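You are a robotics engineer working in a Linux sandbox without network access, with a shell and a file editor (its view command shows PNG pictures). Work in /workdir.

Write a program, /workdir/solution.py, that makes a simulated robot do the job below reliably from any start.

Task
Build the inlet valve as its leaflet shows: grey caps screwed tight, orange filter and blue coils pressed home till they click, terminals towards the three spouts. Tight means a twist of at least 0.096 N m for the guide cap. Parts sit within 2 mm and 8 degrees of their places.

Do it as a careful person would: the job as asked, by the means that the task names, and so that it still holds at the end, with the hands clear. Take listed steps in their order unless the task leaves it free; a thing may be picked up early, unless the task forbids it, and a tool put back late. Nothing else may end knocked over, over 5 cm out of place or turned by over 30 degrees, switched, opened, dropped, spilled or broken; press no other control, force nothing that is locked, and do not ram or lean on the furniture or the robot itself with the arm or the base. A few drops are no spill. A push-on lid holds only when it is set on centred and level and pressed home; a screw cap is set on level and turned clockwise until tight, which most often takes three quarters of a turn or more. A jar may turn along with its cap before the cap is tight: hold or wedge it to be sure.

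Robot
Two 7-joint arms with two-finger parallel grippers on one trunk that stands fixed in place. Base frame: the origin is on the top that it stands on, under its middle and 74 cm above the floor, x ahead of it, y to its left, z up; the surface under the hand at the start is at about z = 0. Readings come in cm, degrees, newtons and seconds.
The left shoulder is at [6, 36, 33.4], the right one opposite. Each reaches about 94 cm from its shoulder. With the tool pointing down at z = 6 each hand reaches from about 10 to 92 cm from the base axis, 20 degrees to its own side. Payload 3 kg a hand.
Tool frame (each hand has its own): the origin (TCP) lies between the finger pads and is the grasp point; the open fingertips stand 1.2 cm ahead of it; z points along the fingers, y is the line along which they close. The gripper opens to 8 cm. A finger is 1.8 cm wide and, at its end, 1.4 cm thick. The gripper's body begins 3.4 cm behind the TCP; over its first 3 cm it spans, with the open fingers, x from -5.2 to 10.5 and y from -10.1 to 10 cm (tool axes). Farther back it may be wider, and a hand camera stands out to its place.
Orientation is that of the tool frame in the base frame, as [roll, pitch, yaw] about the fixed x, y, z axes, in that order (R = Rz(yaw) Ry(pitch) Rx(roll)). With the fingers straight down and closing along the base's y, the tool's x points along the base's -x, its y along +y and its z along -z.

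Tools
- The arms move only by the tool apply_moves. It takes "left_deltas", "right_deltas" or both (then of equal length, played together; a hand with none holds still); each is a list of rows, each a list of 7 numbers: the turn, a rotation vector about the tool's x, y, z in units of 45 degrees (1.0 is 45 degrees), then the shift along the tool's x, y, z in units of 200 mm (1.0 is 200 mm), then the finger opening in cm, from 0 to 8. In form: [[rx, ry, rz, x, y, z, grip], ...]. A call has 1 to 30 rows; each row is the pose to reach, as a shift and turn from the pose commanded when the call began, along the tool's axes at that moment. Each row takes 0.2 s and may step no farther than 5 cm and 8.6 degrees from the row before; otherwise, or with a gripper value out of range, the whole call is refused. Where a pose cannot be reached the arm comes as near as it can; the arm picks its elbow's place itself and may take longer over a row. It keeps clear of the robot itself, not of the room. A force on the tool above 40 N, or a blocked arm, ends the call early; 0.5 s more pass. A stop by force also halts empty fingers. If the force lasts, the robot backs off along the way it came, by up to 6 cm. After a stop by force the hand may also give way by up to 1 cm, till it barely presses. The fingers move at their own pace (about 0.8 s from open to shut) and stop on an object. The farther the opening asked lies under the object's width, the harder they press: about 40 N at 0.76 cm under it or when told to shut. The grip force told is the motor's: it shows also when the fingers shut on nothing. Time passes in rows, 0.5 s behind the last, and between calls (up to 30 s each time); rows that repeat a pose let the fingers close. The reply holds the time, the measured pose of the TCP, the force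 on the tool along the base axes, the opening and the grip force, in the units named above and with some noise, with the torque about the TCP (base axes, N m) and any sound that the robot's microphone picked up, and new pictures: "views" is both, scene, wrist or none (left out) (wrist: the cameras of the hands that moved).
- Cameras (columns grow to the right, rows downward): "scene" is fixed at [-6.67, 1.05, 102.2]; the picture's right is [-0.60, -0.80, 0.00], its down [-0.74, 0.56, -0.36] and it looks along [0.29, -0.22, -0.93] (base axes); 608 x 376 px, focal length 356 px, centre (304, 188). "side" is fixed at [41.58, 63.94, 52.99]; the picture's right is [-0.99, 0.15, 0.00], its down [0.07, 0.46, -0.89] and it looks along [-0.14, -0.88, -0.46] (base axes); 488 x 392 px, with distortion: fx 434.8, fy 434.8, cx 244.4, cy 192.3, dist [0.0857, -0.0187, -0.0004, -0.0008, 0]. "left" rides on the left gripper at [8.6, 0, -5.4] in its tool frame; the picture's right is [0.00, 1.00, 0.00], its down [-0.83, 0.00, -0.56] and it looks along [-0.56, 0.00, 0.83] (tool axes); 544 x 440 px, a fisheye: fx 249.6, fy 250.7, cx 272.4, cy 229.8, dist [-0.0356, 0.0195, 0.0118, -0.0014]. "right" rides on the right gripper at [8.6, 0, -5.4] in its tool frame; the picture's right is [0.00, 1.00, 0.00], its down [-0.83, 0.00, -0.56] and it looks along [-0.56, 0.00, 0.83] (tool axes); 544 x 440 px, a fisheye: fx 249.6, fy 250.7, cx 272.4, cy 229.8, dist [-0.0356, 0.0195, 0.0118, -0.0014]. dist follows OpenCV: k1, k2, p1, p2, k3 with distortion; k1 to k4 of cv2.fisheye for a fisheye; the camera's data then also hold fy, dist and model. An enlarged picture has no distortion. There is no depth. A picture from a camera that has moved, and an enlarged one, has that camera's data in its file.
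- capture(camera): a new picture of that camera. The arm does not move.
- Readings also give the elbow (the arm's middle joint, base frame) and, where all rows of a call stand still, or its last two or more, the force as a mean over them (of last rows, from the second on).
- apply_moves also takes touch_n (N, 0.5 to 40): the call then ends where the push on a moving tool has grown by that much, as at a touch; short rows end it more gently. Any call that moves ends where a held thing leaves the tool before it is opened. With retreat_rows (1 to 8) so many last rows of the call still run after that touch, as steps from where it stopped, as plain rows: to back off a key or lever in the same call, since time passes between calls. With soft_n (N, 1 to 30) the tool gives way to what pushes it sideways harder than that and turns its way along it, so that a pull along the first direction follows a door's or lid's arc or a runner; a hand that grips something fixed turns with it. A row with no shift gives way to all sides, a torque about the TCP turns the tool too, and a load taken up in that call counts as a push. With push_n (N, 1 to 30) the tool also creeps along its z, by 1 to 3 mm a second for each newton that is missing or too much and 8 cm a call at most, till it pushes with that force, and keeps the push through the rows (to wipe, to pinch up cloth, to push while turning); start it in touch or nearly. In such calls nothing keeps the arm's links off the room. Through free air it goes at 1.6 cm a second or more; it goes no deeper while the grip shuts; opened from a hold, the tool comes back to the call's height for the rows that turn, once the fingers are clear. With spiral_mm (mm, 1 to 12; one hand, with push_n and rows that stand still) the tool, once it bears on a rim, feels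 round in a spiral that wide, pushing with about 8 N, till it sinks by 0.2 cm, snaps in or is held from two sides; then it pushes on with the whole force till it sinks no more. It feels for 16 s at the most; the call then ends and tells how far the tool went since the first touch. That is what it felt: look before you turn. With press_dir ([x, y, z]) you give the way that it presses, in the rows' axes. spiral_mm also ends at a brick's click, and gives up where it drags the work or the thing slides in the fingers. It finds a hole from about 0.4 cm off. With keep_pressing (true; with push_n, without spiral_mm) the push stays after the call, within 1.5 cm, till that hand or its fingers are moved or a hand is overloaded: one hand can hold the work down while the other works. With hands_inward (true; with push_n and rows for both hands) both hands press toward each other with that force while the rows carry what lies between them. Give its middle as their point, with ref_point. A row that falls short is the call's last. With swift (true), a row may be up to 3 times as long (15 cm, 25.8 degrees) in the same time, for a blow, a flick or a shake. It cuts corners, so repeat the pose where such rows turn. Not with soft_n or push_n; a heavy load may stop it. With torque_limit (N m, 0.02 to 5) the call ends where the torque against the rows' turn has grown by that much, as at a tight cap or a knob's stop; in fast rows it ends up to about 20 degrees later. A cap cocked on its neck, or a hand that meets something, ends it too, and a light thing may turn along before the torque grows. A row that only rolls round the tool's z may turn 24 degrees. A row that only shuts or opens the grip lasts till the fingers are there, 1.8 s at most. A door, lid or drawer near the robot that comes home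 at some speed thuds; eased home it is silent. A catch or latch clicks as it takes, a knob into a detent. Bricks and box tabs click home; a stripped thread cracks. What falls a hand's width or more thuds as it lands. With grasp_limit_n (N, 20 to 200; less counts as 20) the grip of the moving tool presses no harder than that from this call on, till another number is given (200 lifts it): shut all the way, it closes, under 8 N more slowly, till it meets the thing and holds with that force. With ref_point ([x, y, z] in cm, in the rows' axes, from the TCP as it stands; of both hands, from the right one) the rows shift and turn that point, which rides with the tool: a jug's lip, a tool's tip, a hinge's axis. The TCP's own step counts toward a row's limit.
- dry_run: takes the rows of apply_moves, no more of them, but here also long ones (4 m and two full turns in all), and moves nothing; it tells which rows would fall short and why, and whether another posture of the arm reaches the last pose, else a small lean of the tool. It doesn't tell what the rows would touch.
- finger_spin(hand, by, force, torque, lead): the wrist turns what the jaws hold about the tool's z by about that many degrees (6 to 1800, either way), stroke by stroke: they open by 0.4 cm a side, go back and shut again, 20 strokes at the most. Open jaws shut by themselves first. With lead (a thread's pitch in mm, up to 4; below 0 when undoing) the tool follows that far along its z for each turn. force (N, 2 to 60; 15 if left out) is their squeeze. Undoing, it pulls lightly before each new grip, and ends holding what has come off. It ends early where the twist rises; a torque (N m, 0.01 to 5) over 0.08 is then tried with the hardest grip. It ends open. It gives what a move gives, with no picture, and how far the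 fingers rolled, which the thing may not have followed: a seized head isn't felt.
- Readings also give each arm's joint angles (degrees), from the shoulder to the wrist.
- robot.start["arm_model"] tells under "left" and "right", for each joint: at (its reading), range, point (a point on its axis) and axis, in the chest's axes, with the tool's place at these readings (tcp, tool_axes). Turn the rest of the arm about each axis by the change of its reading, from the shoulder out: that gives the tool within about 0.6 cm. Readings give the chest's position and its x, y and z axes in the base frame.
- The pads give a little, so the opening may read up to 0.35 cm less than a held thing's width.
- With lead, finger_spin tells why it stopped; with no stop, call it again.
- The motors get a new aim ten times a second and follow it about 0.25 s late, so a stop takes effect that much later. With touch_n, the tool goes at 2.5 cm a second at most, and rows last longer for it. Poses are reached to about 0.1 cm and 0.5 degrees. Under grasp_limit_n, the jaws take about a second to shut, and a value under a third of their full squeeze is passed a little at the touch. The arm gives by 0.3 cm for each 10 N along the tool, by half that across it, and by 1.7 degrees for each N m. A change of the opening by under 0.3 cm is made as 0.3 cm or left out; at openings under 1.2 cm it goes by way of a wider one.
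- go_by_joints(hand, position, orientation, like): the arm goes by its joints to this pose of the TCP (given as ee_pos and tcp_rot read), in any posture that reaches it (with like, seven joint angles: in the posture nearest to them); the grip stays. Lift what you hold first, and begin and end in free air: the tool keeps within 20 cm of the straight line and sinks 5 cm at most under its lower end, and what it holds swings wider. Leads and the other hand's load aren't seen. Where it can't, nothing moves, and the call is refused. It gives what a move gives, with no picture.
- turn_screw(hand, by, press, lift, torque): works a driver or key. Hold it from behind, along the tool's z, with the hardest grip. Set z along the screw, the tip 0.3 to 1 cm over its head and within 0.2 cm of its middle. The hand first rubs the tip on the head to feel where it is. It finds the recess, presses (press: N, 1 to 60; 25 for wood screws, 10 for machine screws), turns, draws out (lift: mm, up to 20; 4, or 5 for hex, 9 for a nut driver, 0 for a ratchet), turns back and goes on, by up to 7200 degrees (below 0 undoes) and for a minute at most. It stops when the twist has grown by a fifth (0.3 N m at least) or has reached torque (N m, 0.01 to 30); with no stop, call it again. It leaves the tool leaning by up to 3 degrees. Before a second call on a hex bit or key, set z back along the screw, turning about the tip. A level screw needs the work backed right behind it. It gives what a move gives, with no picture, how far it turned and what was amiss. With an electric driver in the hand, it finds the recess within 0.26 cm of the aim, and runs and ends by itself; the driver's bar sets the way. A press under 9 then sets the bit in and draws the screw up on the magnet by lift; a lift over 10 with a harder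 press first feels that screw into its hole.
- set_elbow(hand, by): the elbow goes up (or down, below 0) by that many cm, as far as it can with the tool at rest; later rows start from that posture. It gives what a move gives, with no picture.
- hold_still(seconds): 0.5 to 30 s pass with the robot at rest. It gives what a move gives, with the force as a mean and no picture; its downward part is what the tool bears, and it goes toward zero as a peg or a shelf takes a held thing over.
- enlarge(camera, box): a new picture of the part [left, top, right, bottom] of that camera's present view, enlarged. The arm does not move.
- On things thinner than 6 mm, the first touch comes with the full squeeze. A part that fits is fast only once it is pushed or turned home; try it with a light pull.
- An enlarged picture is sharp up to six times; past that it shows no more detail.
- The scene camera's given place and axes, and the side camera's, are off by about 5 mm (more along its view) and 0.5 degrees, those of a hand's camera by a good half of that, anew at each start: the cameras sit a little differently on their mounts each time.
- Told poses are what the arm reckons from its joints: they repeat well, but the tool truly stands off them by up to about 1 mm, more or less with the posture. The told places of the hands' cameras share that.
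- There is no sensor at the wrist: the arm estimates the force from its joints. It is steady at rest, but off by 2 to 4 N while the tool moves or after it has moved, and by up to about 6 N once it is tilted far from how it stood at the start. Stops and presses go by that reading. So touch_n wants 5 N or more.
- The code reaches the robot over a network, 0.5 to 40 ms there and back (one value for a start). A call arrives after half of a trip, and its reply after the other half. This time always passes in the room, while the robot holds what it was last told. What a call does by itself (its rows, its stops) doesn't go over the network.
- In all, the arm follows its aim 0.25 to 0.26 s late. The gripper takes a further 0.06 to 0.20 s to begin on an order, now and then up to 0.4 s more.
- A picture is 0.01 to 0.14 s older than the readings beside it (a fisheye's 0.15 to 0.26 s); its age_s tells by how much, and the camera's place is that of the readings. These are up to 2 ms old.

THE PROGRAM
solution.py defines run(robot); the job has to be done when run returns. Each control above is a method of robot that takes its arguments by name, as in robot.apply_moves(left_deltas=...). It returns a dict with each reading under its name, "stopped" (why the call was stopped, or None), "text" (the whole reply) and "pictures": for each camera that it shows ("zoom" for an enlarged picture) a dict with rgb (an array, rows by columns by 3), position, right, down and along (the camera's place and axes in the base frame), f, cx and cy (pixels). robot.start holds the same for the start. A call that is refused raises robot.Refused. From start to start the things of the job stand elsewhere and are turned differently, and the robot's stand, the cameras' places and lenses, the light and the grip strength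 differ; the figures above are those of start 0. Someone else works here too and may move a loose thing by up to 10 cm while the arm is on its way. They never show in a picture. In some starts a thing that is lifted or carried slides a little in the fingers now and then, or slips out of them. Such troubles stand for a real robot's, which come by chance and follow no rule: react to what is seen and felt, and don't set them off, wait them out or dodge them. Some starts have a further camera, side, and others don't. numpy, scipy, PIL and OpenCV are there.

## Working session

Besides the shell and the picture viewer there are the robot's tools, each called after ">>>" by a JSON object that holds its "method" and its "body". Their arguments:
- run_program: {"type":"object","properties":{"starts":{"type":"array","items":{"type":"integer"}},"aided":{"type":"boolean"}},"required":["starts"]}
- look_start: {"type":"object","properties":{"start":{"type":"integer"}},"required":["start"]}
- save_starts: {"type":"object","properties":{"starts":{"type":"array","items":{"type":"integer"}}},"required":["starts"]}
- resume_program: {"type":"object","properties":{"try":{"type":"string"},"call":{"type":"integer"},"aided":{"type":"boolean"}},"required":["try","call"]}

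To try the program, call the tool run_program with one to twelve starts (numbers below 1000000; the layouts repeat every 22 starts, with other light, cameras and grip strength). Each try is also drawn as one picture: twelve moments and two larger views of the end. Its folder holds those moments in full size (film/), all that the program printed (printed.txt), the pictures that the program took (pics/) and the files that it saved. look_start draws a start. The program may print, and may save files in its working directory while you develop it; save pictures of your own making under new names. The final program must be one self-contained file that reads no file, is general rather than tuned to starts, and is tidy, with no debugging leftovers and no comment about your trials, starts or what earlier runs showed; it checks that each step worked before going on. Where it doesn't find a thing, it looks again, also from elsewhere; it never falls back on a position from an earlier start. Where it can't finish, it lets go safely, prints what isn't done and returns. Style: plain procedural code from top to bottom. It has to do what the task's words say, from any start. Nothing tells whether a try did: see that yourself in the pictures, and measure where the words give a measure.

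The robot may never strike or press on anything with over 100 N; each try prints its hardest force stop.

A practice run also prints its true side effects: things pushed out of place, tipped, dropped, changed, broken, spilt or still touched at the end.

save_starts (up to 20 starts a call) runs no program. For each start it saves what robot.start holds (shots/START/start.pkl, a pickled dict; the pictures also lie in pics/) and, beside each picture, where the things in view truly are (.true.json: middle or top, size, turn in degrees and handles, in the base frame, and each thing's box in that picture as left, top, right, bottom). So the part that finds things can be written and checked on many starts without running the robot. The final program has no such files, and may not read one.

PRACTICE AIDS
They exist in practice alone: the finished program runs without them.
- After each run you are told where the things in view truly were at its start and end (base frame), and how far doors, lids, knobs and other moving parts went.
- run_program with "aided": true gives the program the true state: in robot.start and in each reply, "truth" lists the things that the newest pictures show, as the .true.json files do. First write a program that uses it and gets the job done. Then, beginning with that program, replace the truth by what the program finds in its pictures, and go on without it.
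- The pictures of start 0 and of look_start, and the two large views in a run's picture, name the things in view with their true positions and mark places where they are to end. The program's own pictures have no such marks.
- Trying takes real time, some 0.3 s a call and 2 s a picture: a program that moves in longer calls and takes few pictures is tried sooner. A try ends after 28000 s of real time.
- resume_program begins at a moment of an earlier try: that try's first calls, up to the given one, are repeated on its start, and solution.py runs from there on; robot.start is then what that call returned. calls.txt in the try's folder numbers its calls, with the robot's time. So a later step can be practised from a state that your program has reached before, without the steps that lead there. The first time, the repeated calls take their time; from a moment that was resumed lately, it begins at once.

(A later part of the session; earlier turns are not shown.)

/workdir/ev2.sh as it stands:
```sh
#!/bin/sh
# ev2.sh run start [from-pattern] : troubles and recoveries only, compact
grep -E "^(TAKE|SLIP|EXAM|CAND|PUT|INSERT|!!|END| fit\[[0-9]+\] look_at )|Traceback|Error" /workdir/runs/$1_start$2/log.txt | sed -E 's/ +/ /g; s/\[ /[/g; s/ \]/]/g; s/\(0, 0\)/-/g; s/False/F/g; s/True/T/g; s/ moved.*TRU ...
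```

>>> {"method": "run_program", "body": {"starts": [0,3,4,8,11,12,14,15,18,19,20,21], "aided": true}}

```text
start 0: the program ran to its end; ended at 590 s after 325 calls; force stops 0; side effects: none; picture: runs/041_start0/film.png
truly, at the start (base frame, cm): valve diaphragm middle [20.8, 10.5, 0.7], turned 129.0 degrees; valve plunger middle [20.3, 4.0, 1.9], turned 90.0 degrees; valve diaphragm middle [14.2, -17.5, 0.7], turned -150.0 degrees; valve plunger middle [24.5, 4.0, 1.9], turned 90.0 degrees; valve diaphragm middle [21.3, -3.0, 0.7], turned -49.0 degrees; valve plunger middle [28.7, 4.0, 1.9], turned 90.0 degrees; guide cap middle [36.0, -17.1, 1.3], turned 77.0 degrees; valve coil middle [38.2, -33.8, 1.4], turned -114.0 degrees; guide cap middle [29.8, -36.8, 1.3], turned -108.0 degrees; valve coil middle [12.3, -25.2, 1.4], turned -136.0 degrees; guide cap middle [36.9, -27.1, 1.3], turned 175.0 degrees; valve coil middle [27.6, -47.3, 1.4], turned -175.0 degrees; inlet filter middle [31.6, 13.0, 1.4], turned -97.0 degrees; valve leaflet middle [56.2, -19.1, 13.3], turned -85.0 degrees; blue plug middle [27.4, 16.8, 3.1], turned 90.0 degrees; brown plug middle [23.6, 16.8, 3.1], turned 90.0 degrees
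truly, at the end (base frame, cm): valve diaphragm middle [20.8, 10.5, 0.7], turned 129.0 degrees; valve plunger middle [20.3, 4.0, 1.9], turned 90.0 degrees; valve diaphragm middle [14.2, -17.5, 0.7], turned -150.0 degrees; valve plunger middle [24.5, 4.0, 1.9], turned 90.0 degrees; valve diaphragm middle [31.4, -22.5, 1.7], turned 57.0 degrees; valve plunger middle [34.9, -22.4, 0.4], turned -18.0 degrees; guide cap middle [38.2, -19.6, 1.3], turned 71.0 degrees; valve coil middle [38.2, -3.7, 1.4], turned -125.0 degrees; guide cap middle [29.8, -36.8, 1.3], turned -108.0 degrees; valve coil middle [12.3, -25.2, 1.4], turned -136.0 degrees; guide cap middle [36.6, -27.3, 1.3], turned -165.0 degrees; valve coil middle [27.6, -47.3, 1.4], turned -175.0 degrees; inlet filter middle [31.6, 13.0, 1.4], turned -97.0 degrees
the left hand was stopped: the held thing left the tool
there is no way to take a plunger
there is no way to take a plunger
the left hand was stopped: the held thing left the tool
the left hand was stopped: the held thing left the tool
a cap is nowhere to be seen
the left hand was stopped: the held thing left the tool
the left hand was stopped in row 4 (left hand): the held thing left the tool; the commande

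start 3: the program ran to its end; ended at 995 s after 594 calls; force stops 0; side effects: none; picture: runs/041_start3/film.png
truly, at the start (base frame, cm): valve diaphragm middle [15.9, -17.7, 0.7], turned -50.0 degrees; valve plunger middle [25.3, -11.0, 1.9], turned 90.0 degrees; valve diaphragm middle [41.3, -10.4, 0.7], turned -78.0 degrees; valve plunger middle [29.5, -11.0, 1.9], turned 90.0 degrees; valve diaphragm middle [18.7, -32.9, 0.7], turned -56.0 degrees; valve plunger middle [33.7, -11.0, 1.9], turned 90.0 degrees; guide cap middle [47.4, -61.8, 1.3], turned 16.0 degrees; valve coil middle [44.5, -38.7, 1.4], turned 76.0 degrees; guide cap middle [43.4, -27.9, 1.3], turned 124.0 degrees; valve coil middle [25.6, -57.2, 1.4], turned -63.0 degrees; guide cap middle [17.5, -42.9, 1.3], turned -83.0 degrees; valve coil middle [44.0, -52.3, 1.4], turned -7.0 degrees; inlet filter middle [41.3, -16.5, 1.4], turned 71.0 degrees; valve leaflet middle [61.1, -32.5, 13.3], turned -95.0 degrees; blue plug middle [32.4, 1.8, 3.1], turned 90.0 degrees; brown plug middle [28.6, 1.8, 3.1], turned 90.0 degrees
truly, at the end (base frame, cm): valve diaphragm middle [15.9, -17.7, 0.7], turned -50.0 degrees; valve plunger middle [59.0, 28.0, 1.6], turned -16.0 degrees; valve diaphragm middle [49.8, -14.6, 0.7], turned -80.0 degrees; valve plunger middle [29.5, -11.0, 1.9], turned 90.0 degrees; valve diaphragm middle [18.7, -32.9, 0.7], turned -56.0 degrees; valve plunger middle [15.0, -8.0, 1.6], turned 45.0 degrees; guide cap middle [47.4, -61.8, 1.3], turned 16.0 degrees; valve coil middle [45.0, -30.0, 1.4], turned 89.0 degrees; guide cap middle [44.0, -19.4, 2.4], turned 53.0 degrees; valve coil middle [25.6, -57.2, 1.4], turned -63.0 degrees; guide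 cap middle [17.5, -42.9, 1.3], turned -83.0 degrees; valve coil middle [44.0, -52.3, 1.4], turned -7.0 degrees; inlet filter middle [41.1, -14.3, 1.4], turned 78.0 degrees
the left arm was stopped: the held thing left the tool
the right arm was stopped: the held thing left the tool
the left hand was stopped: the held thing left the tool
a filter is not where it was thought to be
the fingers did not close on the diaphragm
the left arm was stopped: the held thing left the tool

start 4: the program ran to its end; ended at 766 s after 431 calls; force stops 0; side effects: none; picture: runs/041_start4/film.png
truly, at the start (base frame, cm): valve diaphragm middle [33.5, -40.9, 0.7], turned -89.0 degrees; valve plunger middle [25.3, -1.0, 1.9], turned 90.0 degrees; valve diaphragm middle [15.8, -11.5, 0.7], turned -115.0 degrees; valve plunger middle [29.5, -1.0, 1.9], turned 90.0 degrees; valve diaphragm middle [48.9, 2.0, 0.7], turned -12.0 degrees; valve plunger middle [33.7, -1.0, 1.9], turned 90.0 degrees; guide cap middle [21.4, -28.8, 1.3], turned -32.0 degrees; valve coil middle [39.3, -50.7, 1.4], turned 80.0 degrees; guide cap middle [22.4, -51.7, 1.3], turned 78.0 degrees; valve coil middle [43.4, -25.5, 1.4], turned 21.0 degrees; guide cap middle [41.1, -13.7, 1.3], turned 148.0 degrees; valve coil middle [22.6, -38.9, 1.4], turned -25.0 degrees; inlet filter middle [44.2, 6.1, 1.4], turned -8.0 degrees; valve leaflet middle [60.8, -23.4, 13.3], turned -95.0 degrees; blue plug middle [32.4, 11.8, 3.1], turned 90.0 degrees; brown plug middle [28.6, 11.8, 3.1], turned 90.0 degrees
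truly, at the end (base frame, cm): valve diaphragm middle [33.5, -40.9, 0.7], turned -89.0 degrees; valve plunger middle [25.3, -1.0, 1.9], turned 90.0 degrees; valve diaphragm middle [39.9, -10.7, 0.7], turned 177.0 degrees; valve plunger middle [29.5, -1.0, 1.9], turned 90.0 degrees; valve diaphragm middle [48.9, 2.0, 0.7], turned -12.0 degrees; valve plunger middle [50.2, -24.3, 0.4], turned -163.0 degrees; guide cap middle [21.4, -28.8, 1.3], turned -32.0 degrees; valve coil middle [39.3, -50.7, 1.4], turned 80.0 degrees; guide cap middle [22.4, -51.7, 1.3], turned 78.0 degrees; valve coil middle [23.0, -7.9, 1.4], turned 9.0 degrees; guide cap middle [38.1, 4.0, 2.4], turned -77.0 degrees; valve coil middle [22.6, -38.9, 1.4], turned -25.0 degrees; inlet filter middle [42.7, -4.2, 1.4], turned 168.0 degrees
the left arm was stopped: the held thing left the tool
the left arm was stopped: the held thing left the tool
there is no way to take a plunger
there is no way to take a plunger
the right arm was stopped: the held thing left the tool
the fingers did not close on the filter
a filter is not where it was thought to be
the left arm was stopped: the held thing left the tool
the left arm was stopped: the held thing left the tool
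the left arm was stopped: the held thing left the tool

start 8: the program ran to its end; ended at 850 s after 432 calls; force stops 0; side effects: none; picture: runs/041_start8/film.png
truly, at the start (base frame, cm): valve diaphragm middle [39.8, -14.4, 0.7], turned -177.0 degrees; valve plunger middle [25.3, -21.0, 1.9], turned 90.0 degrees; valve diaphragm middle [19.4, -27.3, 0.7], turned 86.0 degrees; valve plunger middle [29.5, -21.0, 1.9], turned 90.0 degrees; valve diaphragm middle [23.2, -32.0, 0.7], turned -47.0 degrees; valve plunger middle [33.7, -21.0, 1.9], turned 90.0 degrees; guide cap middle [15.8, -56.9, 1.3], turned 56.0 degrees; valve coil middle [18.2, -44.0, 1.4], turned -90.0 degrees; guide cap middle [24.5, -52.0, 1.8], turned 34.0 degrees; valve coil middle [45.6, -42.6, 1.4], turned 138.0 degrees; guide cap middle [42.4, -35.1, 1.3], turned -27.0 degrees; valve coil middle [45.0, -52.4, 1.4], turned 171.0 degrees; inlet filter middle [40.7, -18.8, 1.4], turned -107.0 degrees; valve leaflet middle [61.4, -41.6, 13.3], turned -85.0 degrees; blue plug middle [32.4, -8.2, 3.1], turned 90.0 degrees; brown plug middle [28.6, -8.2, 3.1], turned 90.0 degrees
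truly, at the end (base frame, cm): valve diaphragm middle [50.0, -39.1, 0.9], turned -38.0 degrees; valve plunger middle [25.3, -21.0, 1.9], turned 90.0 degrees; valve diaphragm middle [19.4, -27.3, 0.7], turned 86.0 degrees; valve plunger middle [43.1, -64.0, 1.6], turned -79.0 degrees; valve diaphragm middle [23.2, -32.0, 0.7], turned -47.0 degrees; valve plunger middle [33.1, -64.1, 1.6], turned -73.0 degrees; guide cap middle [22.3, -43.3, 1.3], turned -145.0 degrees; valve coil middle [18.2, -44.0, 1.4], turned -90.0 degrees; guide cap middle [25.0, -67.0, 2.4], turned -141.0 degrees; valve coil middle [45.6, -42.6, 1.4], turned 138.0 degrees; guide cap middle [42.4, -35.1, 1.3], turned -27.0 degrees; valve coil middle [45.0, -52.4, 1.4], turned 171.0 degrees; inlet filter middle [40.7, -18.8, 1.4], turned -107.0 degrees
the right hand was stopped: the held thing left the tool
the right arm was stopped: the held thing left the tool
there is no way to take a diaphragm
there is no way to take a diaphragm
the right arm was stopped: the held thing left the tool
the right arm was stopped: the held thing left the tool
the right hand was stopped in row 2 (right hand): the force on the tool changed by as much
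the right hand was stopped in row 5 (right hand): the force on the tool changed by as much

start 11: the program ran to its end; ended at 817 s after 460 calls; force stops 0; side effects: none; picture: runs/041_start11/film.png
truly, at the start (base frame, cm): valve diaphragm middle [39.6, -4.9, 0.7], turned 25.0 degrees; valve plunger middle [25.3, -1.0, 1.9], turned 90.0 degrees; valve diaphragm middle [23.5, -39.1, 0.7], turned 75.0 degrees; valve plunger middle [29.5, -1.0, 1.9], turned 90.0 degrees; valve diaphragm middle [18.8, -7.2, 0.7], turned -125.0 degrees; valve plunger middle [33.7, -1.0, 1.9], turned 90.0 degrees; guide cap middle [28.4, -49.0, 1.3], turned 163.0 degrees; valve coil middle [17.8, -33.9, 1.4], turned 120.0 degrees; guide cap middle [43.9, -19.8, 1.3], turned -99.0 degrees; valve coil middle [18.5, -25.7, 1.4], turned -133.0 degrees; guide cap middle [53.0, -45.5, 1.3], turned 153.0 degrees; valve coil middle [42.4, -40.8, 1.4], turned 119.0 degrees; inlet filter middle [46.9, -27.0, 1.4], turned -120.0 degrees; valve leaflet middle [60.4, -17.7, 13.3], turned -91.0 degrees; blue plug middle [32.4, 11.8, 3.1], turned 90.0 degrees; brown plug middle [28.6, 11.8, 3.1], turned 90.0 degrees
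truly, at the end (base frame, cm): valve diaphragm middle [39.6, -4.9, 0.7], turned 25.0 degrees; valve plunger middle [33.1, -7.9, 1.6], turned 92.0 degrees; valve diaphragm middle [23.5, -39.1, 0.7], turned 75.0 degrees; valve plunger middle [29.5, -1.0, 1.9], turned 90.0 degrees; valve diaphragm middle [18.8, -7.2, 0.7], turned -125.0 degrees; valve plunger middle [34.1, -27.8, 1.4], turned -169.0 degrees; guide cap middle [28.4, -49.0, 1.3], turned 163.0 degrees; valve coil middle [17.8, -33.9, 1.4], turned 120.0 degrees; guide cap middle [16.8, -14.9, 2.4], turned 46.0 degrees; valve coil middle [18.5, -25.7, 1.4], turned -133.0 degrees; guide cap middle [53.0, -45.5, 1.3], turned 153.0 degrees; valve coil middle [34.9, -36.5, 1.4], turned -6.0 degrees; inlet filter middle [46.9, -27.0, 1.4], turned -120.0 degrees
the left arm was stopped: the held thing left the tool
the right hand was stopped in row 4 (right hand): the held thing left the tool; the comman
the left hand was stopped: the held thing left the tool

start 12: the program ran to its end; ended at 1048 s after 615 calls; force stops 0; side effects: none; picture: runs/041_start12/film.png
truly, at the start (base frame, cm): valve diaphragm middle [15.9, 5.6, 0.7], turned -128.0 degrees; valve plunger middle [25.3, -1.0, 1.9], turned 90.0 degrees; valve diaphragm middle [15.9, -24.4, 0.7], turned -75.0 degrees; valve plunger middle [29.5, -1.0, 1.9], turned 90.0 degrees; valve diaphragm middle [29.3, -10.4, 0.7], turned -93.0 degrees; valve plunger middle [33.7, -1.0, 1.9], turned 90.0 degrees; guide cap middle [41.2, -19.3, 1.3], turned -132.0 degrees; valve coil middle [23.7, -46.6, 1.4], turned 140.0 degrees; guide cap middle [20.1, -13.2, 1.3], turned -149.0 degrees; valve coil middle [42.0, -43.3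, 1.4], turned -82.0 degrees; guide cap middle [42.9, -27.0, 1.3], turned 109.0 degrees; valve coil middle [45.4, -52.2, 1.4], turned 66.0 degrees; inlet filter middle [22.0, -19.6, 1.4], turned -18.0 degrees; valve leaflet middle [60.2, -24.6, 13.3], turned -96.0 degrees; blue plug middle [32.4, 11.8, 3.1], turned 90.0 degrees; brown plug middle [28.6, 11.8, 3.1], turned 90.0 degrees
truly, at the end (base frame, cm): valve diaphragm middle [15.9, 5.6, 0.7], turned -128.0 degrees; valve plunger middle [25.3, -1.0, 1.9], turned 90.0 degrees; valve diaphragm middle [15.9, -24.4, 0.7], turned -75.0 degrees; valve plunger middle [47.1, 4.0, 1.6], turned -30.0 degrees; valve diaphragm middle [40.1, -27.6, 0.7], turned -152.0 degrees; valve plunger middle [43.0, -22.6, 0.4], turned 75.0 degrees; guide cap middle [41.2, -19.2, 1.3], turned -138.0 degrees; valve coil middle [23.7, -46.6, 1.4], turned 140.0 degrees; guide cap middle [20.1, -13.2, 1.3], turned -149.0 degrees; valve coil middle [43.1, -6.1, 1.4], turned -121.0 degrees; guide cap middle [44.6, -20.3, 1.3], turned -162.0 degrees; valve coil middle [45.4, -52.2, 1.4], turned 66.0 degrees; inlet filter middle [41.0, 2.2, 1.4], turned 90.0 degrees
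the right arm was stopped: the held thing left the tool
the left hand was stopped: the held thing left the tool
the left arm was stopped: the held thing left the tool
the left hand was stopped: the held thing left the tool
the left hand was stopped: the held thing left the tool
the right arm was stopped (right hand): the held thing left the tool; the commanded pose i
the right hand was stopped in row 3 (right hand): the force on the tool changed by as much
the right hand was stopped in row 3 (right hand): the force on the tool changed by as much
the right hand was stopped in row 3 (right hand): the force on the tool changed by as much
the right hand was stopped in row 3 (right hand): the force on the tool changed by as much
a plunger is not where it was thought to be

start 14: the program ran to its end; ended at 771 s after 478 calls; force stops 0; side effects: none; picture: runs/041_start14/film.png
truly, at the start (base frame, cm): valve diaphragm middle [43.3, -26.1, 0.7], turned -122.0 degrees; valve plunger middle [25.3, -1.0, 1.9], turned 90.0 degrees; valve diaphragm middle [22.3, -17.2, 0.7], turned -125.0 degrees; valve plunger middle [29.5, -1.0, 1.9], turned 90.0 degrees; valve diaphragm middle [24.0, -30.8, 0.7], turned 24.0 degrees; valve plunger middle [33.7, -1.0, 1.9], turned 90.0 degrees; guide cap middle [41.4, -50.4, 1.3], turned -57.0 degrees; valve coil middle [19.3, -55.0, 1.4], turned -115.0 degrees; guide cap middle [46.1, -41.4, 1.3], turned -73.0 degrees; valve coil middle [16.6, -25.8, 1.4], turned 56.0 degrees; guide cap middle [34.8, -40.1, 1.3], turned 130.0 degrees; valve coil middle [27.9, -48.9, 1.4], turned -14.0 degrees; inlet filter middle [16.2, -4.2, 1.4], turned -79.0 degrees; valve leaflet middle [61.5, -26.4, 13.3], turned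 -89.0 degrees; blue plug middle [32.4, 11.8, 3.1], turned 90.0 degrees; brown plug middle [28.6, 11.8, 3.1], turned 90.0 degrees
truly, at the end (base frame, cm): valve diaphragm middle [42.1, -6.0, 0.7], turned 34.0 degrees; valve plunger middle [20.9, -10.0, 1.6], turned -60.0 degrees; valve diaphragm middle [22.2, -17.2, 0.7], turned -121.0 degrees; valve plunger middle [33.7, -26.2, 1.4], turned 53.0 degrees; valve diaphragm middle [24.0, -30.8, 0.7], turned 24.0 degrees; valve plunger middle [47.1, 1.9, 1.6], turned 169.0 degrees; guide cap middle [41.4, -50.4, 1.3], turned -57.0 degrees; valve coil middle [19.3, -55.0, 1.4], turned -115.0 degrees; guide cap middle [46.1, -41.4, 1.3], turned -73.0 degrees; valve coil middle [16.6, -25.8, 1.4], turned 56.0 degrees; guide cap middle [33.9, -39.2, 1.3], turned 122.0 degrees; valve coil middle [45.0, -12.0, 1.4], turned 60.0 degrees; inlet filter middle [16.2, -4.2, 1.4], turned -78.0 degrees
the left arm was stopped: the held thing left the tool
the left hand was stopped: the held thing left the tool
the left hand was stopped: the held thing left the tool
the left hand was stopped: the held thing left the tool
the left hand was stopped: the held thing left the tool
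the left hand was stopped: the held thing left the tool
a cap is nowhere to be seen
the right arm was stopped: the held thing left the tool
the left hand was stopped: the held thing left the tool
there is no way to take a plunger

start 15: the program ran to its end; ended at 1081 s after 661 calls; force stops 0; side effects: none; picture: runs/041_start15/film.png
truly, at the start (base frame, cm): valve diaphragm middle [43.8, -24.2, 0.7], turned 123.0 degrees; valve plunger middle [25.3, -21.0, 1.9], turned 90.0 degrees; valve diaphragm middle [20.2, -14.0, 0.7], turned -165.0 degrees; valve plunger middle [29.5, -21.0, 1.9], turned 90.0 degrees; valve diaphragm middle [35.8, -26.1, 0.7], turned 50.0 degrees; valve plunger middle [33.7, -21.0, 1.9], turned 90.0 degrees; guide cap middle [14.1, -51.4, 1.3], turned 147.0 degrees; valve coil middle [43.3, -45.8, 1.4], turned -163.0 degrees; guide cap middle [43.4, -58.9, 1.3], turned -112.0 degrees; valve coil middle [23.4, -70.1, 1.4], turned 44.0 degrees; guide cap middle [19.9, -37.0, 1.3], turned 122.0 degrees; valve coil middle [43.5, -33.2, 1.4], turned -16.0 degrees; inlet filter middle [20.8, -26.2, 1.4], turned 94.0 degrees; valve leaflet middle [60.7, -52.6, 13.3], turned -98.0 degrees; blue plug middle [32.4, -8.2, 3.1], turned 90.0 degrees; brown plug middle [28.6, -8.2, 3.1], turned 90.0 degrees
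truly, at the end (base frame, cm): valve diaphragm middle [32.1, -60.5, 0.7], turned -73.0 degrees; valve plunger middle [24.5, -21.9, 1.5], turned 3.0 degrees; valve diaphragm middle [20.2, -14.0, 0.7], turned -165.0 degrees; valve plunger middle [59.1, -19.9, 1.6], turned 107.0 degrees; valve diaphragm middle [35.8, -26.2, 0.7], turned 56.0 degrees; valve plunger middle [48.9, -21.9, 1.6], turned 103.0 degrees; guide cap middle [14.1, -51.4, 1.3], turned 147.0 degrees; valve coil middle [43.3, -45.8, 1.4], turned -163.0 degrees; guide cap middle [43.4, -58.9, 1.3], turned -112.0 degrees; valve coil middle [21.0, -62.0, 1.4], turned 120.0 degrees; guide cap middle [19.9, -37.0, 1.3], turned 122.0 degrees; valve coil middle [43.5, -33.2, 1.4], turned -16.0 degrees; inlet filter middle [20.8, -26.2, 1.4], turned 94.0 degrees
the right arm was stopped: the held thing left the tool
the right arm was stopped: the held thing left the tool
the right arm was stopped: the held thing left the tool
the right arm was stopped: the held thing left the tool
the right arm was stopped: the held thing left the tool
the right arm was stopped: the held thing left the tool

start 18: the program ran to its end; ended at 811 s after 455 calls; force stops 0; side effects: none; picture: runs/041_start18/film.png
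truly, at the start (base frame, cm): valve diaphragm middle [18.5, -19.6, 0.7], turned 133.0 degrees; valve plunger middle [25.3, -1.0, 1.9], turned 90.0 degrees; valve diaphragm middle [42.6, 2.6, 0.7], turned 123.0 degrees; valve plunger middle [29.5, -1.0, 1.9], turned 90.0 degrees; valve diaphragm middle [26.4, -9.7, 0.7], turned -122.0 degrees; valve plunger middle [33.7, -1.0, 1.9], turned 90.0 degrees; guide cap middle [25.0, -45.1, 1.3], turned -76.0 degrees; valve coil middle [20.5, -27.3, 1.4], turned -42.0 degrees; guide cap middle [39.7, -51.7, 1.3], turned -10.0 degrees; valve coil middle [35.9, -43.7, 1.4], turned 2.0 degrees; guide cap middle [44.4, -44.2, 1.3], turned -57.0 degrees; valve coil middle [23.9, -53.0, 1.4], turned 178.0 degrees; inlet filter middle [51.6, 0.7, 1.4], turned 173.0 degrees; valve leaflet middle [61.3, -24.2, 13.3], turned -86.0 degrees; blue plug middle [32.4, 11.8, 3.1], turned 90.0 degrees; brown plug middle [28.6, 11.8, 3.1], turned 90.0 degrees
truly, at the end (base frame, cm): valve diaphragm middle [18.5, -19.6, 0.7], turned 133.0 degrees; valve plunger middle [45.0, -28.1, 1.6], turned -46.0 degrees; valve diaphragm middle [42.6, 2.6, 0.7], turned 123.0 degrees; valve plunger middle [29.5, -1.0, 1.9], turned 90.0 degrees; valve diaphragm middle [25.9, -9.8, 0.7], turned -125.0 degrees; valve plunger middle [43.0, -6.0, 1.6], turned -58.0 degrees; guide cap middle [25.0, -45.1, 1.3], turned -76.0 degrees; valve coil middle [15.0, -10.0, 1.4], turned 24.0 degrees; guide cap middle [39.7, -51.7, 1.3], turned -10.0 degrees; valve coil middle [35.9, -43.7, 1.4], turned 2.0 degrees; guide cap middle [44.4, -44.2, 1.3], turned -57.0 degrees; valve coil middle [23.9, -53.0, 1.4], turned 178.0 degrees; inlet filter middle [44.3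, -18.0, 1.4], turned 78.0 degrees
the left arm was stopped: the held thing left the tool
the left arm was stopped (left hand): the held thing left the tool; the commanded pose is 
the left hand was stopped: the held thing left the tool
the left hand was stopped: the held thing left the tool
the left hand was stopped: the held thing left the tool
the left arm was stopped: the held thing left the tool

start 19: the program ran to its end; ended at 774 s after 474 calls; force stops 0; side effects: none; picture: runs/041_start19/film.png
truly, at the start (base frame, cm): valve diaphragm middle [43.1, -6.4, 0.7], turned -88.0 degrees; valve plunger middle [25.3, -1.0, 1.9], turned 90.0 degrees; valve diaphragm middle [16.0, -4.2, 0.7], turned 109.0 degrees; valve plunger middle [29.5, -1.0, 1.9], turned 90.0 degrees; valve diaphragm middle [42.4, 6.3, 0.7], turned -63.0 degrees; valve plunger middle [33.7, -1.0, 1.9], turned 90.0 degrees; guide cap middle [34.6, -56.8, 1.3], turned -133.0 degrees; valve coil middle [27.7, -44.4, 1.4], turned 26.0 degrees; guide cap middle [18.8, -28.9, 1.3], turned 139.0 degrees; valve coil middle [46.3, -25.1, 1.4], turned 121.0 degrees; guide cap middle [36.3, -4.6, 1.3], turned 72.0 degrees; valve coil middle [22.5, -52.4, 1.4], turned -57.0 degrees; inlet filter middle [17.5, -14.0, 1.4], turned -130.0 degrees; valve leaflet middle [61.3, -22.9, 13.3], turned -88.0 degrees; blue plug middle [32.4, 11.8, 3.1], turned 90.0 degrees; brown plug middle [28.6, 11.8, 3.1], turned 90.0 degrees
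truly, at the end (base frame, cm): valve diaphragm middle [43.1, -6.4, 0.7], turned -88.0 degrees; valve plunger middle [25.3, -1.0, 1.9], turned 90.0 degrees; valve diaphragm middle [16.0, -4.2, 0.7], turned 109.0 degrees; valve plunger middle [29.0, -8.1, 0.3], turned 120.0 degrees; valve diaphragm middle [42.4, 6.3, 0.7], turned -63.0 degrees; valve plunger middle [33.7, -1.0, 1.9], turned 90.0 degrees; guide cap middle [34.6, -56.8, 1.3], turned -133.0 degrees; valve coil middle [27.7, -44.4, 1.4], turned 26.0 degrees; guide cap middle [18.8, -28.9, 1.3], turned 139.0 degrees; valve coil middle [44.8, -30.1, 1.4], turned 90.0 degrees; guide cap middle [36.7, -3.7, 1.3], turned 88.0 degrees; valve coil middle [22.5, -52.4, 1.4], turned -57.0 degrees; inlet filter middle [16.7, -14.4, 1.4], turned -130.0 degrees
the left arm was stopped: the held thing left the tool
a cap is nowhere to be seen
the right hand was stopped: the held thing left the tool
the left hand was stopped: the held thing left the tool
a plunger is not where it was thought to be

start 20: the program ran to its end; ended at 707 s after 368 calls; force stops 0; side effects: none; picture: runs/041_start20/film.png
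truly, at the start (base frame, cm): valve diaphragm middle [15.6, 5.8, 0.7], turned 71.0 degrees; valve plunger middle [25.3, -1.0, 1.9], turned 90.0 degrees; valve diaphragm middle [33.2, -6.5, 0.7], turned -19.0 degrees; valve plunger middle [29.5, -1.0, 1.9], turned 90.0 degrees; valve diaphragm middle [21.9, -17.6, 0.7], turned -137.0 degrees; valve plunger middle [33.7, -1.0, 1.9], turned 90.0 degrees; guide cap middle [42.6, -25.3, 1.3], turned -10.0 degrees; valve coil middle [42.0, -43.6, 1.4], turned -77.0 degrees; guide cap middle [34.9, -54.6, 1.3], turned 50.0 degrees; valve coil middle [16.0, -24.7, 1.4], turned 67.0 degrees; guide cap middle [19.2, -47.7, 1.3], turned 93.0 degrees; valve coil middle [28.1, -42.6, 1.4], turned -59.0 degrees; inlet filter middle [43.9, -5.4, 1.4], turned 60.0 degrees; valve leaflet middle [59.2, -32.6, 13.3], turned -97.0 degrees; blue plug middle [32.4, 11.8, 3.1], turned 90.0 degrees; brown plug middle [28.6, 11.8, 3.1], turned 90.0 degrees
truly, at the end (base frame, cm): valve diaphragm middle [15.6, 5.8, 0.7], turned 71.0 degrees; valve plunger middle [25.3, -1.0, 1.9], turned 90.0 degrees; valve diaphragm middle [33.1, -6.4, 0.7], turned -21.0 degrees; valve plunger middle [63.1, 2.1, 0.4], turned -90.0 degrees; valve diaphragm middle [21.9, -17.6, 0.7], turned -137.0 degrees; valve plunger middle [19.0, -10.1, 1.6], turned 165.0 degrees; guide cap middle [40.5, 0.4, 1.3], turned 139.0 degrees; valve coil middle [52.9, 0.1, 1.4], turned 150.0 degrees; guide cap middle [34.9, -54.6, 1.3], turned 50.0 degrees; valve coil middle [16.0, -24.7, 1.4], turned 67.0 degrees; guide cap middle [19.2, -47.7, 1.3], turned 93.0 degrees; valve coil middle [28.1, -42.6, 1.4], turned -59.0 degrees; inlet filter middle [43.8, -5.4,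 1.4], turned 60.0 degrees
the right arm was stopped: the held thing left the tool
the left hand was stopped: the held thing left the tool
the fingers did not close on the plunger
a plunger is not where it was thought to be
the left arm was stopped: the held thing left the tool
the left hand was stopped: the held thing left the tool
the left hand was stopped: the held thing left the tool

start 21: the program ran to its end; ended at 976 s after 548 calls; force stops 1, the hardest at 40 N; side effects: none; picture: runs/041_start21/film.png
truly, at the start (base frame, cm): valve diaphragm middle [39.6, 13.0, 0.7], turned -30.0 degrees; valve plunger middle [20.3, 4.0, 1.9], turned 90.0 degrees; valve diaphragm middle [20.9, -3.4, 0.7], turned -137.0 degrees; valve plunger middle [24.5, 4.0, 1.9], turned 90.0 degrees; valve diaphragm middle [12.5, -16.1, 0.7], turned -17.0 degrees; valve plunger middle [28.7, 4.0, 1.9], turned 90.0 degrees; guide cap middle [39.0, -9.1, 1.3], turned 79.0 degrees; valve coil middle [26.1, -33.5, 1.4], turned 5.0 degrees; guide cap middle [21.0, -41.6, 1.3], turned -112.0 degrees; valve coil middle [29.2, -40.8, 1.4], turned 144.0 degrees; guide cap middle [39.5, -18.5, 1.3], turned -103.0 degrees; valve coil middle [20.3, -34.4, 1.4], turned 103.0 degrees; inlet filter middle [39.7, -27.2, 1.4], turned -109.0 degrees; valve leaflet middle [54.6, -22.2, 13.3], turned -89.0 degrees; blue plug middle [27.4, 16.8, 3.1], turned 90.0 degrees
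truly, at the end (base frame, cm): valve diaphragm middle [39.6, 13.0, 0.7], turned -30.0 degrees; valve plunger middle [47.0, 7.8, 1.6], turned -93.0 degrees; valve diaphragm middle [20.0, -3.6, 0.7], turned -148.0 degrees; valve plunger middle [39.1, -32.1, 1.6], turned 165.0 degrees; valve diaphragm middle [12.5, -16.1, 0.7], turned -17.0 degrees; valve plunger middle [36.8, 0.1, 1.6], turned 136.0 degrees; guide cap middle [39.2, -9.1, 1.3], turned 57.0 degrees; valve coil middle [26.1, -33.5, 1.4], turned 5.0 degrees; guide cap middle [21.0, -41.6, 1.3], turned -112.0 degrees; valve coil middle [29.2, -40.8, 1.4], turned 144.0 degrees; guide cap middle [14.7, -8.1, 2.4], turned 144.0 degrees; valve coil middle [20.3, -34.4, 1.4], turned 103.0 degrees; inlet filter middle [25.5, -1.7, 1.4], turned 22.0 degrees
the left arm was stopped: the held thing left the tool
the left hand was stopped: the held thing left the tool
the fingers did not close on the filter
a filter is not where it was thought to be
the left arm was stopped: the held thing left the tool
the left arm was stopped: the held thing left the tool
the left hand was stopped: the held thing left the tool
the left arm was stopped: the held thing left the tool
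the left hand was stopped: the held thing left the tool
```

```bash
cd /workdir; for s in 0 3 4 8 11 12 14 15 18 19 20 21; do echo $s $(grep "RESULT" runs/041_start$s/log.txt | sed 's/!! RESULT //; s/True/ok/; s/False/FAIL/' | cut -c1-3,8-30 | tr '\n' ';') $(grep -c Traceback runs/041_start$s/log.txt); done; cat > fails.sh <<'E'
#!/bin/sh
# fails.sh run start : the recoveries that failed
./ev2.sh $1 $2 125 | grep -v -E "^INSERT|^END|stopped.*slip" | sed -E 's/ fits F//; s/ hold / h/; s/ share / /; s/ goal z.*#/ #/; s/ yaw / y/; s/ at \[/ [/; s/the fingers did not close on the/NOCLOSE/; s/is not where it was thought to be/GONE/; s/was stopped in row . \(.* hand\): the force on the tool changed.*/TOUCH/; s/ \(- - F\)//; s/ open [0-9.]+//' | awk '/^SLIP/{b=""} {b=b "\n" $0} /RESULT.* F /{print b}' | grep -v "^$" | awk -v n=${N:-14} '/^SLIP/{k=0} {k++} k<=n'
E
chmod +x fails.sh; for s in 0 4 8 11 14; do echo == $s; N=9 ./fails.sh 041 $s; done
```

```text
0 plu FAIL 109s;diagm ok 24s;capL 120s;coi 201s; 0
3 cap234s;coi 62s;plu ok 44s;plu FAIL 463s; 0
4 coi 84s;plu FAIL 101s;filok 166s;diagm ok 14s;diagm ok 13s;cap193s; 0
8 plu ok 84s;diagm FAIL 102s;plu ok 174s;capL 347s; 0
11 cap250s;plu ok 445s; 0
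12 coi 68s;plu ok 51s;filok 26s;diagm ok 27s;plu FAIL 681s; 0
14 filok 17s;diagm ok 84s;plu ok 106s;diagm ok 13s;plu ok 44s;capL 100s;coi 78s;plu FAIL 60s; 0
15 diagm ok 158s;plu ok 116s;diagm ok 15s;plu ok 93s;coi 67s;plu FAIL 407s; 0
18 plu ok 274s;coi 95s;plu ok 142s;filok 118s;diagm ok 18s; 0
19 capL 106s;coi 18s;plu FAIL 496s; 0
20 coi 77s;plu ok 324s;filok 21s;diagm ok 16s;plu FAIL 69s; 0
21 plu ok 50s;filok 271s;diagm ok 16s;plu ok 50s;diagm ok 16s;plu ok 149s;cap182s; 0
== 0
SLIP plu [31.97 -21.91 13.1]
CAND[0] plu 4 0.77[35.1 -22.4] 0.53[28.3 2.4] 0.51[29. 2.4] 0.46[50. 2.7] [[34.9 -22.4 0.4]]
EXAM[1] plu n9 0.63 [35.05 -22.43 0.3] t90 T TRUE [34.9 -22.4 0.4] t90 y-18.0 4s
!! there is no way to take a plu
CAND[2] plu 5 0.77[35.1 -22.4] 0.53[27.8 2.4] 0.53[29.2 2.4] 0.48[49.8 -30.9] 0.47[50.2 -31.1] [[34.9 -22.4 0.4]]
EXAM[3] plu n9 0.71 [35.09 -22.47 0.3] t90 T TRUE [34.9 -22.4 0.4] t90 y-18.0 2s
!! there is no way to take a plu
!! RESULT plu F 109s
SLIP cap [37.13 -27.09 3.2]
CAND[6] cap 2 0.78[36.7 -27.3] 0.54[35.8 -29.1] [[36.6 -27.3 1.3]]
EXAM[7] cap n7 0.43 [36.64 -27.36 1.3] t111 T TRUE [36.6 -27.3 1.3] t111 y-165.0 3s
CAND[8] cap 1 0.76[36.7 -27.3] [[36.6 -27.3 1.3]]
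EXAM[10] cap n1 0.23 [26.09 -23.49 5.3] t0 T TRUE [36.6 -27.3 1.3] t111 y-165.0 2s
EXAM[11] cap n1 0.24 [26.07 -18.27 5.2] t0 T TRUE [36.0 -17.1 1.3] t111 y77.0 1s
EXAM[12] cap n1 0.22 [26. -13.28 5.4] t12 T TRUE [36.0 -17.1 1.3] t111 y77.0 1s
CAND[13] cap 12 0.75[36.8 -27.4] 0.72[36.8 -27.4] 0.63[35.8 -21.] 0.61[35.8 -21.] 0.52[26.6 -27.2] 0.46[52.3 -27.2] [[36.6 -2
CAND[14] cap 18 0.71[36.6 -27.3] 0.50[6.3 -52.7] 0.50[24.1 -52.6] 0.50[7.7 -52.7] 0.49[25.3 -52.6] 0.49[23.2 -52.6] [[36.6 -2
== 4
SLIP plu [30.91 -20.36 35.0]
EXAM[2] plu n1 0.24 [30.9 -18.1 4.8] t0 T TRUE [29.5 -1.0 1.9] t0 y90.0 1s
CAND[3] plu 4 0.81[22.2 -5.5] 0.74[50. -24.3] 0.57[33.5 -1.4] 0.51[48.7 2.4] [[50.2 -24.3 0.4]]
EXAM[4] plu n28 0.39 [22.54 -6.04 2.7] t82 T TRUE [25.3 -1.0 1.9] t0 y90.0 10s
EXAM[5] plu n7 0.69 [50.23 -24.17 0.3] t90 T TRUE [50.2 -24.3 0.4] t90 y-163.0 3s
!! there is no way to take a plu
CAND[6] plu 1 0.81[50. -24.1] [[50.2 -24.3 0.4]]
EXAM[7] plu n7 0.73 [50.25 -24.16 0.3] t90 T TRUE [50.2 -24.3 0.4] t90 y-163.0 3s
!! there is no way to take a plu
== 8
SLIP dia [39.51 -39.68 32.0]
CAND[1] dia 7 0.70[49.9 -39.1] 0.43[56.1 -21.4] 0.41[55.2 -22.5] 0.41[47.1 -22.] 0.39[49. -21.4] 0.38[51.2 -23.4] [[50.0 -39.
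EXAM[2] dia n7 0.64 [50. -39.01 0.8] t121 T TRUE [50.0 -39.1 0.9] t124 y-38.0 5s
!! there is no way to take a dia
CAND[3] dia 6 0.70[49.8 -39.1] 0.44[54.4 -23.] 0.43[52.9 -22.8] 0.37[50.7 -23.5] 0.36[33.1 -41.8] 0.33[33. -45.6] [[50.0 -39.
EXAM[4] dia n7 0.90 [49.94 -39.01 0.8] t121 T TRUE [50.0 -39.1 0.9] t124 y-38.0 4s
!! there is no way to take a dia
!! RESULT dia F 102s
SLIP cap [31.6 -58.17 21.7]
CAND[7] cap 2 0.71[22.4 -47.8] 0.68[22.4 -48.] [[22.3 -43.8 1.3] [22.4 -48.1 1.3]]
EXAM[8] cap n7 0.54 [22.42 -47.92 1.3] t111 T TRUE [22.4 -48.1 1.3] t111 y156.0 3s
CAND[9] cap 2 0.77[22.4 -47.9] 0.53[49.5 -38.9] [[22.3 -43.8 1.3] [22.4 -48.1 1.3]]
CAND[10] cap 2 0.46[58.1 -28.] 0.33[0.4 -28.7] [[22.3 -43.8 1.3] [22.4 -48.1 1.3]]
CAND[11] cap 1 0.64[63.4 -4.4] [[22.3 -43.8 1.3] [22.4 -48.1 1.3]]
EXAM[12] cap n7 0.26 [64.09 -4.53 1.3] t111 T TRUE [42.4 -35.1 1.3] t111 y-27.0 8s
EXAM[13] cap n1 0.36 [30.83 -48.47 4.4] t11 T TRUE [22.4 -48.1 1.3] t111 y156.0 2s
EXAM[14] cap n1 0.39 [30.82 -43.36 4.7] t9 T TRUE [22.3 -43.8 1.3] t111 y-129.0 2s
== 11
== 14
SLIP cap [34.68 -40.11 13.6]
CAND[10] cap 2 0.86[34. -39.3] 0.83[33.9 -39.3] [[33.9 -39.2 1.3]]
EXAM[11] cap n7 0.42 [33.81 -39.21 1.3] t111 T TRUE [33.9 -39.2 1.3] t111 y122.0 5s
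CAND[12] cap 2 0.83[33.9 -39.2] 0.36[30.5 -37.3] [[33.9 -39.2 1.3]]
EXAM[15] cap n1 0.24 [30.86 -28.82 5.4] t7 T TRUE [33.9 -39.2 1.3] t111 y122.0 1s
EXAM[16] cap n1 0.27 [30.81 -23.58 5.3] t0 T TRUE [33.9 -39.2 1.3] t111 y122.0 0s
EXAM[17] cap n1 0.22 [30.78 -18.22 5.3] t10 T TRUE [33.9 -39.2 1.3] t111 y122.0 0s
CAND[18] cap 13 0.84[33.9 -39.3] 0.81[33.9 -39.3] 0.60[13.6 -25.6] 0.57[13.2 -24.9] 0.56[31. -29.] 0.52[50.4 -25.] [[33.9 -39
CAND[19] cap 14 0.84[33.9 -39.2] 0.57[31.3 -28.6] 0.48[18.8 -57.] 0.47[-3.3 -41.4] 0.47[13.9 -57.6] 0.46[29.2 -57.6] [[33.9 -
SLIP plu [36.25 -28.73 12.9]
CAND[25] plu 10 0.87[33.6 -26.] 0.86[33.6 -25.9] 0.85[33.6 -26.] 0.85[33.7 -26.] 0.65[34.2 -39.6] 0.65[34.6 -40.2] [[33.7 -26
EXAM[26] plu n14 0.76 [33.64 -26.21 1.3] t90 T TRUE [33.7 -26.2 1.4] t90 y53.0 5s
!! there is no way to take a plu
!! RESULT plu F 60s
```

```bash
cd /workdir; for s in 3 12 15 19 20; do echo == $s; N=20 ./fails.sh 041 $s | grep -v "^CAND" | cut -c1-110; done; echo; grep -h "^EXAM.*cap" runs/041*/log.txt | awk '$5>0.38' | sed -E 's/ +/ /g' | cut -c1-110 | head -20
```

```text
== 3
SLIP plu [25.28 -10.88 12.9]
EXAM[16] plu n1 0.30 [25.3 -10.95 1.8] t0 T TRUE [25.9 -11.8 1.5] t90 y-1.0 0s
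EXAM[18] plu n14 0.45 [25.79 -11.24 1.7] t111 T TRUE [25.9 -11.8 1.5] t90 y-1.0 3s
EXAM[19] plu n14 0.19 [33.68 -10.95 1.4] t0 T TRUE [29.5 -11.0 1.9] t0 y90.0 3s
EXAM[20] plu n7 0.26 [41.38 -14.58 0.3] t90 T TRUE [29.5 -11.0 1.9] t0 y90.0 2s
EXAM[24] plu n7 0.00 [45.03 -38.04 0.3] t90 T TRUE [29.5 -11.0 1.9] t0 y90.0 2s
EXAM[25] plu n1 -0.01 [33.82 -11.09 2.2] t8 T TRUE [29.5 -11.0 1.9] t0 y90.0 0s
EXAM[26] plu n1 0.23 [30.97 -28.14 4.7] t0 T TRUE [25.9 -11.8 1.5] t90 y-1.0 0s
EXAM[27] plu n1 0.16 [31.11 -33.32 4.7] t0 T TRUE [25.9 -11.8 1.5] t90 y-1.0 1s
EXAM[28] plu n1 0.20 [30.92 -38.49 4.6] t7 T TRUE [25.9 -11.8 1.5] t90 y-1.0 1s
EXAM[30] plu n7 0.22 [24.57 5.06 1.2] t120 T TRUE [15.0 -8.0 1.6] t0 y45.0 3s
EXAM[31] plu n7 0.32 [32.49 5.27 1.1] t127 T TRUE [29.5 -11.0 1.9] t0 y90.0 3s
EXAM[32] plu n7 0.40 [53.49 -17.2 0.3] t90 T TRUE [29.5 -11.0 1.9] t0 y90.0 4s
EXAM[34] plu n7 0.46 [50.21 -50.85 0.3] t90 T TRUE [29.5 -11.0 1.9] t0 y90.0 4s
== 12
SLIP plu [36.16 -28.89 12.8]
EXAM[8] plu n14 0.77 [35.15 -29.23 1.3] t90 T TRUE [35.2 -29.1 1.4] t90 y-141.0 3s
TAKE plu right [35.15 -29.23 1.3] h0 0 ((0 -0.65) - T) lean 30 cost 13.1 #224
 fit[15] plu 0.77 [35.17 -29.27 1.3] t90.0 TRUE [35.2 -29.1 1.4] t90 y-141.0
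PUT plu [33. -8. 0.] lean 20 t80 cost 19.1 #242
EXAM[10] plu n7 0.30 [44.95 -18.03 1.6] t180 T TRUE [43.0 -22.6 0.4] t90 y75.0 2s
EXAM[11] plu n7 0.52 [42.85 -22.85 0.3] t90 T TRUE [43.0 -22.6 0.4] t90 y75.0 1s
EXAM[12] plu n14 0.45 [29.36 -0.99 0.5] t98 T TRUE [25.3 -1.0 1.9] t0 y90.0 2s
EXAM[14] plu n7 0.35 [43.33 -21.89 1.6] t180 T TRUE [43.0 -22.6 0.4] t90 y75.0 2s
EXAM[17] plu n1 0.22 [30.93 -23.46 4.7] t0 T TRUE [43.0 -22.6 0.4] t90 y75.0 1s
EXAM[18] plu n1 0.22 [30.81 -18.26 4.9] t0 T TRUE [43.0 -22.6 0.4] t90 y75.0 0s
EXAM[19] plu n1 0.10 [31.05 -28.7 5.5] t8 T TRUE [43.0 -22.6 0.4] t90 y75.0 1s
EXAM[20] plu n1 -0.02 [33.7 -0.98 2.1] t0 T TRUE [25.3 -1.0 1.9] t0 y90.0 1s
EXAM[21] plu n1 -0.01 [29.57 -0.93 2.2] t8 T TRUE [25.3 -1.0 1.9] t0 y90.0 0s
== 15
SLIP plu [25.19 -21.03 7.9]
EXAM[10] plu n1 0.34 [25.16 -20.92 1.9] t0 T TRUE [24.5 -21.9 1.5] t89 y3.0 2s
EXAM[12] plu n14 0.56 [24.48 -21.89 1.5] t90 T TRUE [24.5 -21.9 1.5] t89 y3.0 6s
EXAM[13] plu n14 0.44 [29.54 -20.72 1.2] t174 T TRUE [24.5 -21.9 1.5] t89 y3.0 5s
EXAM[14] plu n7 0.14 [60.38 1.89 0.3] t90 T TRUE [59.1 -19.9 1.6] t0 y107.0 6s
EXAM[17] plu n7 0.17 [60.32 -0.73 0.3] t90 T TRUE [59.1 -19.9 1.6] t0 y107.0 5s
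EXAM[18] plu n7 0.01 [64.75 -7.2 0.3] t90 T TRUE [59.1 -19.9 1.6] t0 y107.0 5s
EXAM[19] plu n7 0.10 [63.93 -5.65 0.3] t90 T TRUE [59.1 -19.9 1.6] t0 y107.0 4s
EXAM[21] plu n35 0.52 [31.51 -52.83 1.6] t100 T TRUE [24.5 -21.9 1.5] t89 y3.0 9s
EXAM[22] plu n1 0.25 [29.54 -20.96 1.8] t0 T TRUE [24.5 -21.9 1.5] t89 y3.0 2s
EXAM[23] plu n1 0.26 [33.74 -20.91 1.9] t0 T TRUE [24.5 -21.9 1.5] t89 y3.0 0s
EXAM[24] plu n1 0.10 [30.8 -38.26 5.1] t0 T TRUE [24.5 -21.9 1.5] t89 y3.0 2s
EXAM[25] plu n1 0.21 [31.17 -43.53 4.6] t8 T TRUE [24.5 -21.9 1.5] t89 y3.0 2s
EXAM[26] plu n1 0.20 [30.99 -48.86 4.7] t7 T TRUE [24.5 -21.9 1.5] t89 y3.0 1s
EXAM[28] plu n7 0.41 [54.01 -32.28 0.3] t90 T TRUE [48.9 -21.9 1.6] t0 y103.0 3s
== 19
SLIP cap [36.3 -4.71 12.8]
EXAM[1] cap n8 0.45 [36.88 -3.62 1.3] t111 T TRUE [36.7 -3.7 1.3] t111 y88.0 5s
EXAM[5] cap n1 0.21 [31.04 -18.41 5.5] t5 T TRUE [36.7 -3.7 1.3] t111 y88.0 1s
EXAM[6] cap n1 0.24 [31.26 -23.5 5.4] t0 T TRUE [18.8 -28.9 1.3] t111 y139.0 1s
EXAM[7] cap n1 0.20 [31.08 -28.9 5.2] t0 T TRUE [18.8 -28.9 1.3] t111 y139.0 1s
!! a cap is nowhere to be seen
!! RESULT cap F 106s
SLIP plu [29.18 -16.19 12.9]
EXAM[15] plu n1 0.16 [31.09 -18.18 5.5] t6 T TRUE [18.6 -14.6 0.4] t90 y30.0 0s
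EXAM[17] plu n24 0.48 [18.63 -14.42 1.5] t38 T TRUE [18.6 -14.6 0.4] t90 y30.0 6s
EXAM[18] plu n7 0.45 [37.19 -3.14 0.3] t90 T TRUE [33.7 -1.0 1.9] t0 y90.0 1s
EXAM[19] plu n7 0.31 [36.35 -6. 0.3] t90 T TRUE [33.7 -1.0 1.9] t0 y90.0 2s
EXAM[22] plu n34 0.52 [30.7 -32.71 2.6] t66 T TRUE [18.6 -14.6 0.4] t90 y30.0 8s
EXAM[24] plu n1 0.25 [31.01 -23.34 4.8] t0 T TRUE [18.6 -14.6 0.4] t90 y30.0 1s
EXAM[25] plu n1 0.07 [31.24 -28.61 5.4] t8 T TRUE [18.6 -14.6 0.4] t90 y30.0 0s
EXAM[26] plu n1 -0.00 [29.7 -0.82 2.2] t8 T TRUE [33.7 -1.0 1.9] t0 y90.0 1s
EXAM[28] plu n7 0.51 [52.16 -20.97 0.3] t90 T TRUE [33.7 -1.0 1.9] t0 y90.0 1s
EXAM[29] plu n7 0.53 [52.48 -32.33 0.3] t90 T TRUE [33.7 -1.0 1.9] t0 y90.0 2s
EXAM[30] plu n7 0.54 [52.42 -30.29 0.3] t90 T TRUE [33.7 -1.0 1.9] t0 y90.0 2s
EXAM[32] plu n7 0.48 [52.71 -42.53 0.3] t90 T TRUE [18.6 -14.6 0.4] t90 y30.0 2s
EXAM[33] plu n7 0.50 [52.85 -38.99 0.3] t90 T TRUE [18.6 -14.6 0.4] t90 y30.0 2s
== 20
SLIP plu [35.82 -28.44 12.9]
EXAM[11] plu n14 0.75 [34.78 -26.76 1.3] t90 T TRUE [34.8 -26.8 1.4] t90 y-149.0 5s
TAKE plu left [34.78 -26.76 1.3] h0 0 ((-1 -0.65) - T) lean -0 cost 19.0 #341
 fit[27] plu 0.59 [34.73 -26.7 1.3] t90.0 TRUE [34.8 -26.8 1.4] t90 y-149.0
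!! RESULT plu F 69s

EXAM[7] cap n7 share 0.43 at [ 36.64 -27.36 1.31] tilt 111 True TRUE [36.6, -27.3, 1.3] tilt 111 yaw -165.0 3s
EXAM[1] cap n7 share 0.49 at [ 43.79 -19.74 1.32] tilt 111 True TRUE [43.7, -19.7, 1.3] tilt 111 yaw -123.0 5s
EXAM[11] cap n7 share 0.42 at [ 33.81 -39.21 1.32] tilt 111 True TRUE [33.9, -39.2, 1.3] tilt 111 yaw 122.0 5s
EXAM[1] cap n8 share 0.45 at [36.88 -3.62 1.32] tilt 111 True TRUE [36.7, -3.7, 1.3] tilt 111 yaw 88.0 5s
EXAM[13] cap n26 share 0.50 at [27.38 -1.62 1.32] tilt 111 True TRUE [27.4, -1.7, 1.3] tilt 111 yaw -10.0 15s
EXAM[2] cap n7 share 0.58 at [ 50.92 -12.86 1.32] tilt 111 True TRUE [50.9, -12.9, 1.3] tilt 111 yaw -59.0 5s
EXAM[17] cap n10 share 0.55 at [ 41.25 -13.79 1.31] tilt 111 True TRUE [41.3, -13.9, 1.4] tilt 110 yaw 153.0 8
EXAM[8] cap n7 share 0.54 at [ 22.42 -47.92 1.33] tilt 111 True TRUE [22.4, -48.1, 1.3] tilt 111 yaw 156.0 3s
EXAM[14] cap n1 share 0.39 at [ 30.82 -43.36 4.7 ] tilt 9 True TRUE [22.3, -43.8, 1.3] tilt 111 yaw -129.0 2s
EXAM[15] cap n1 share 0.40 at [ 30.88 -38.17 4.84] tilt 0 True TRUE [22.3, -43.8, 1.3] tilt 111 yaw -129.0 2s
```

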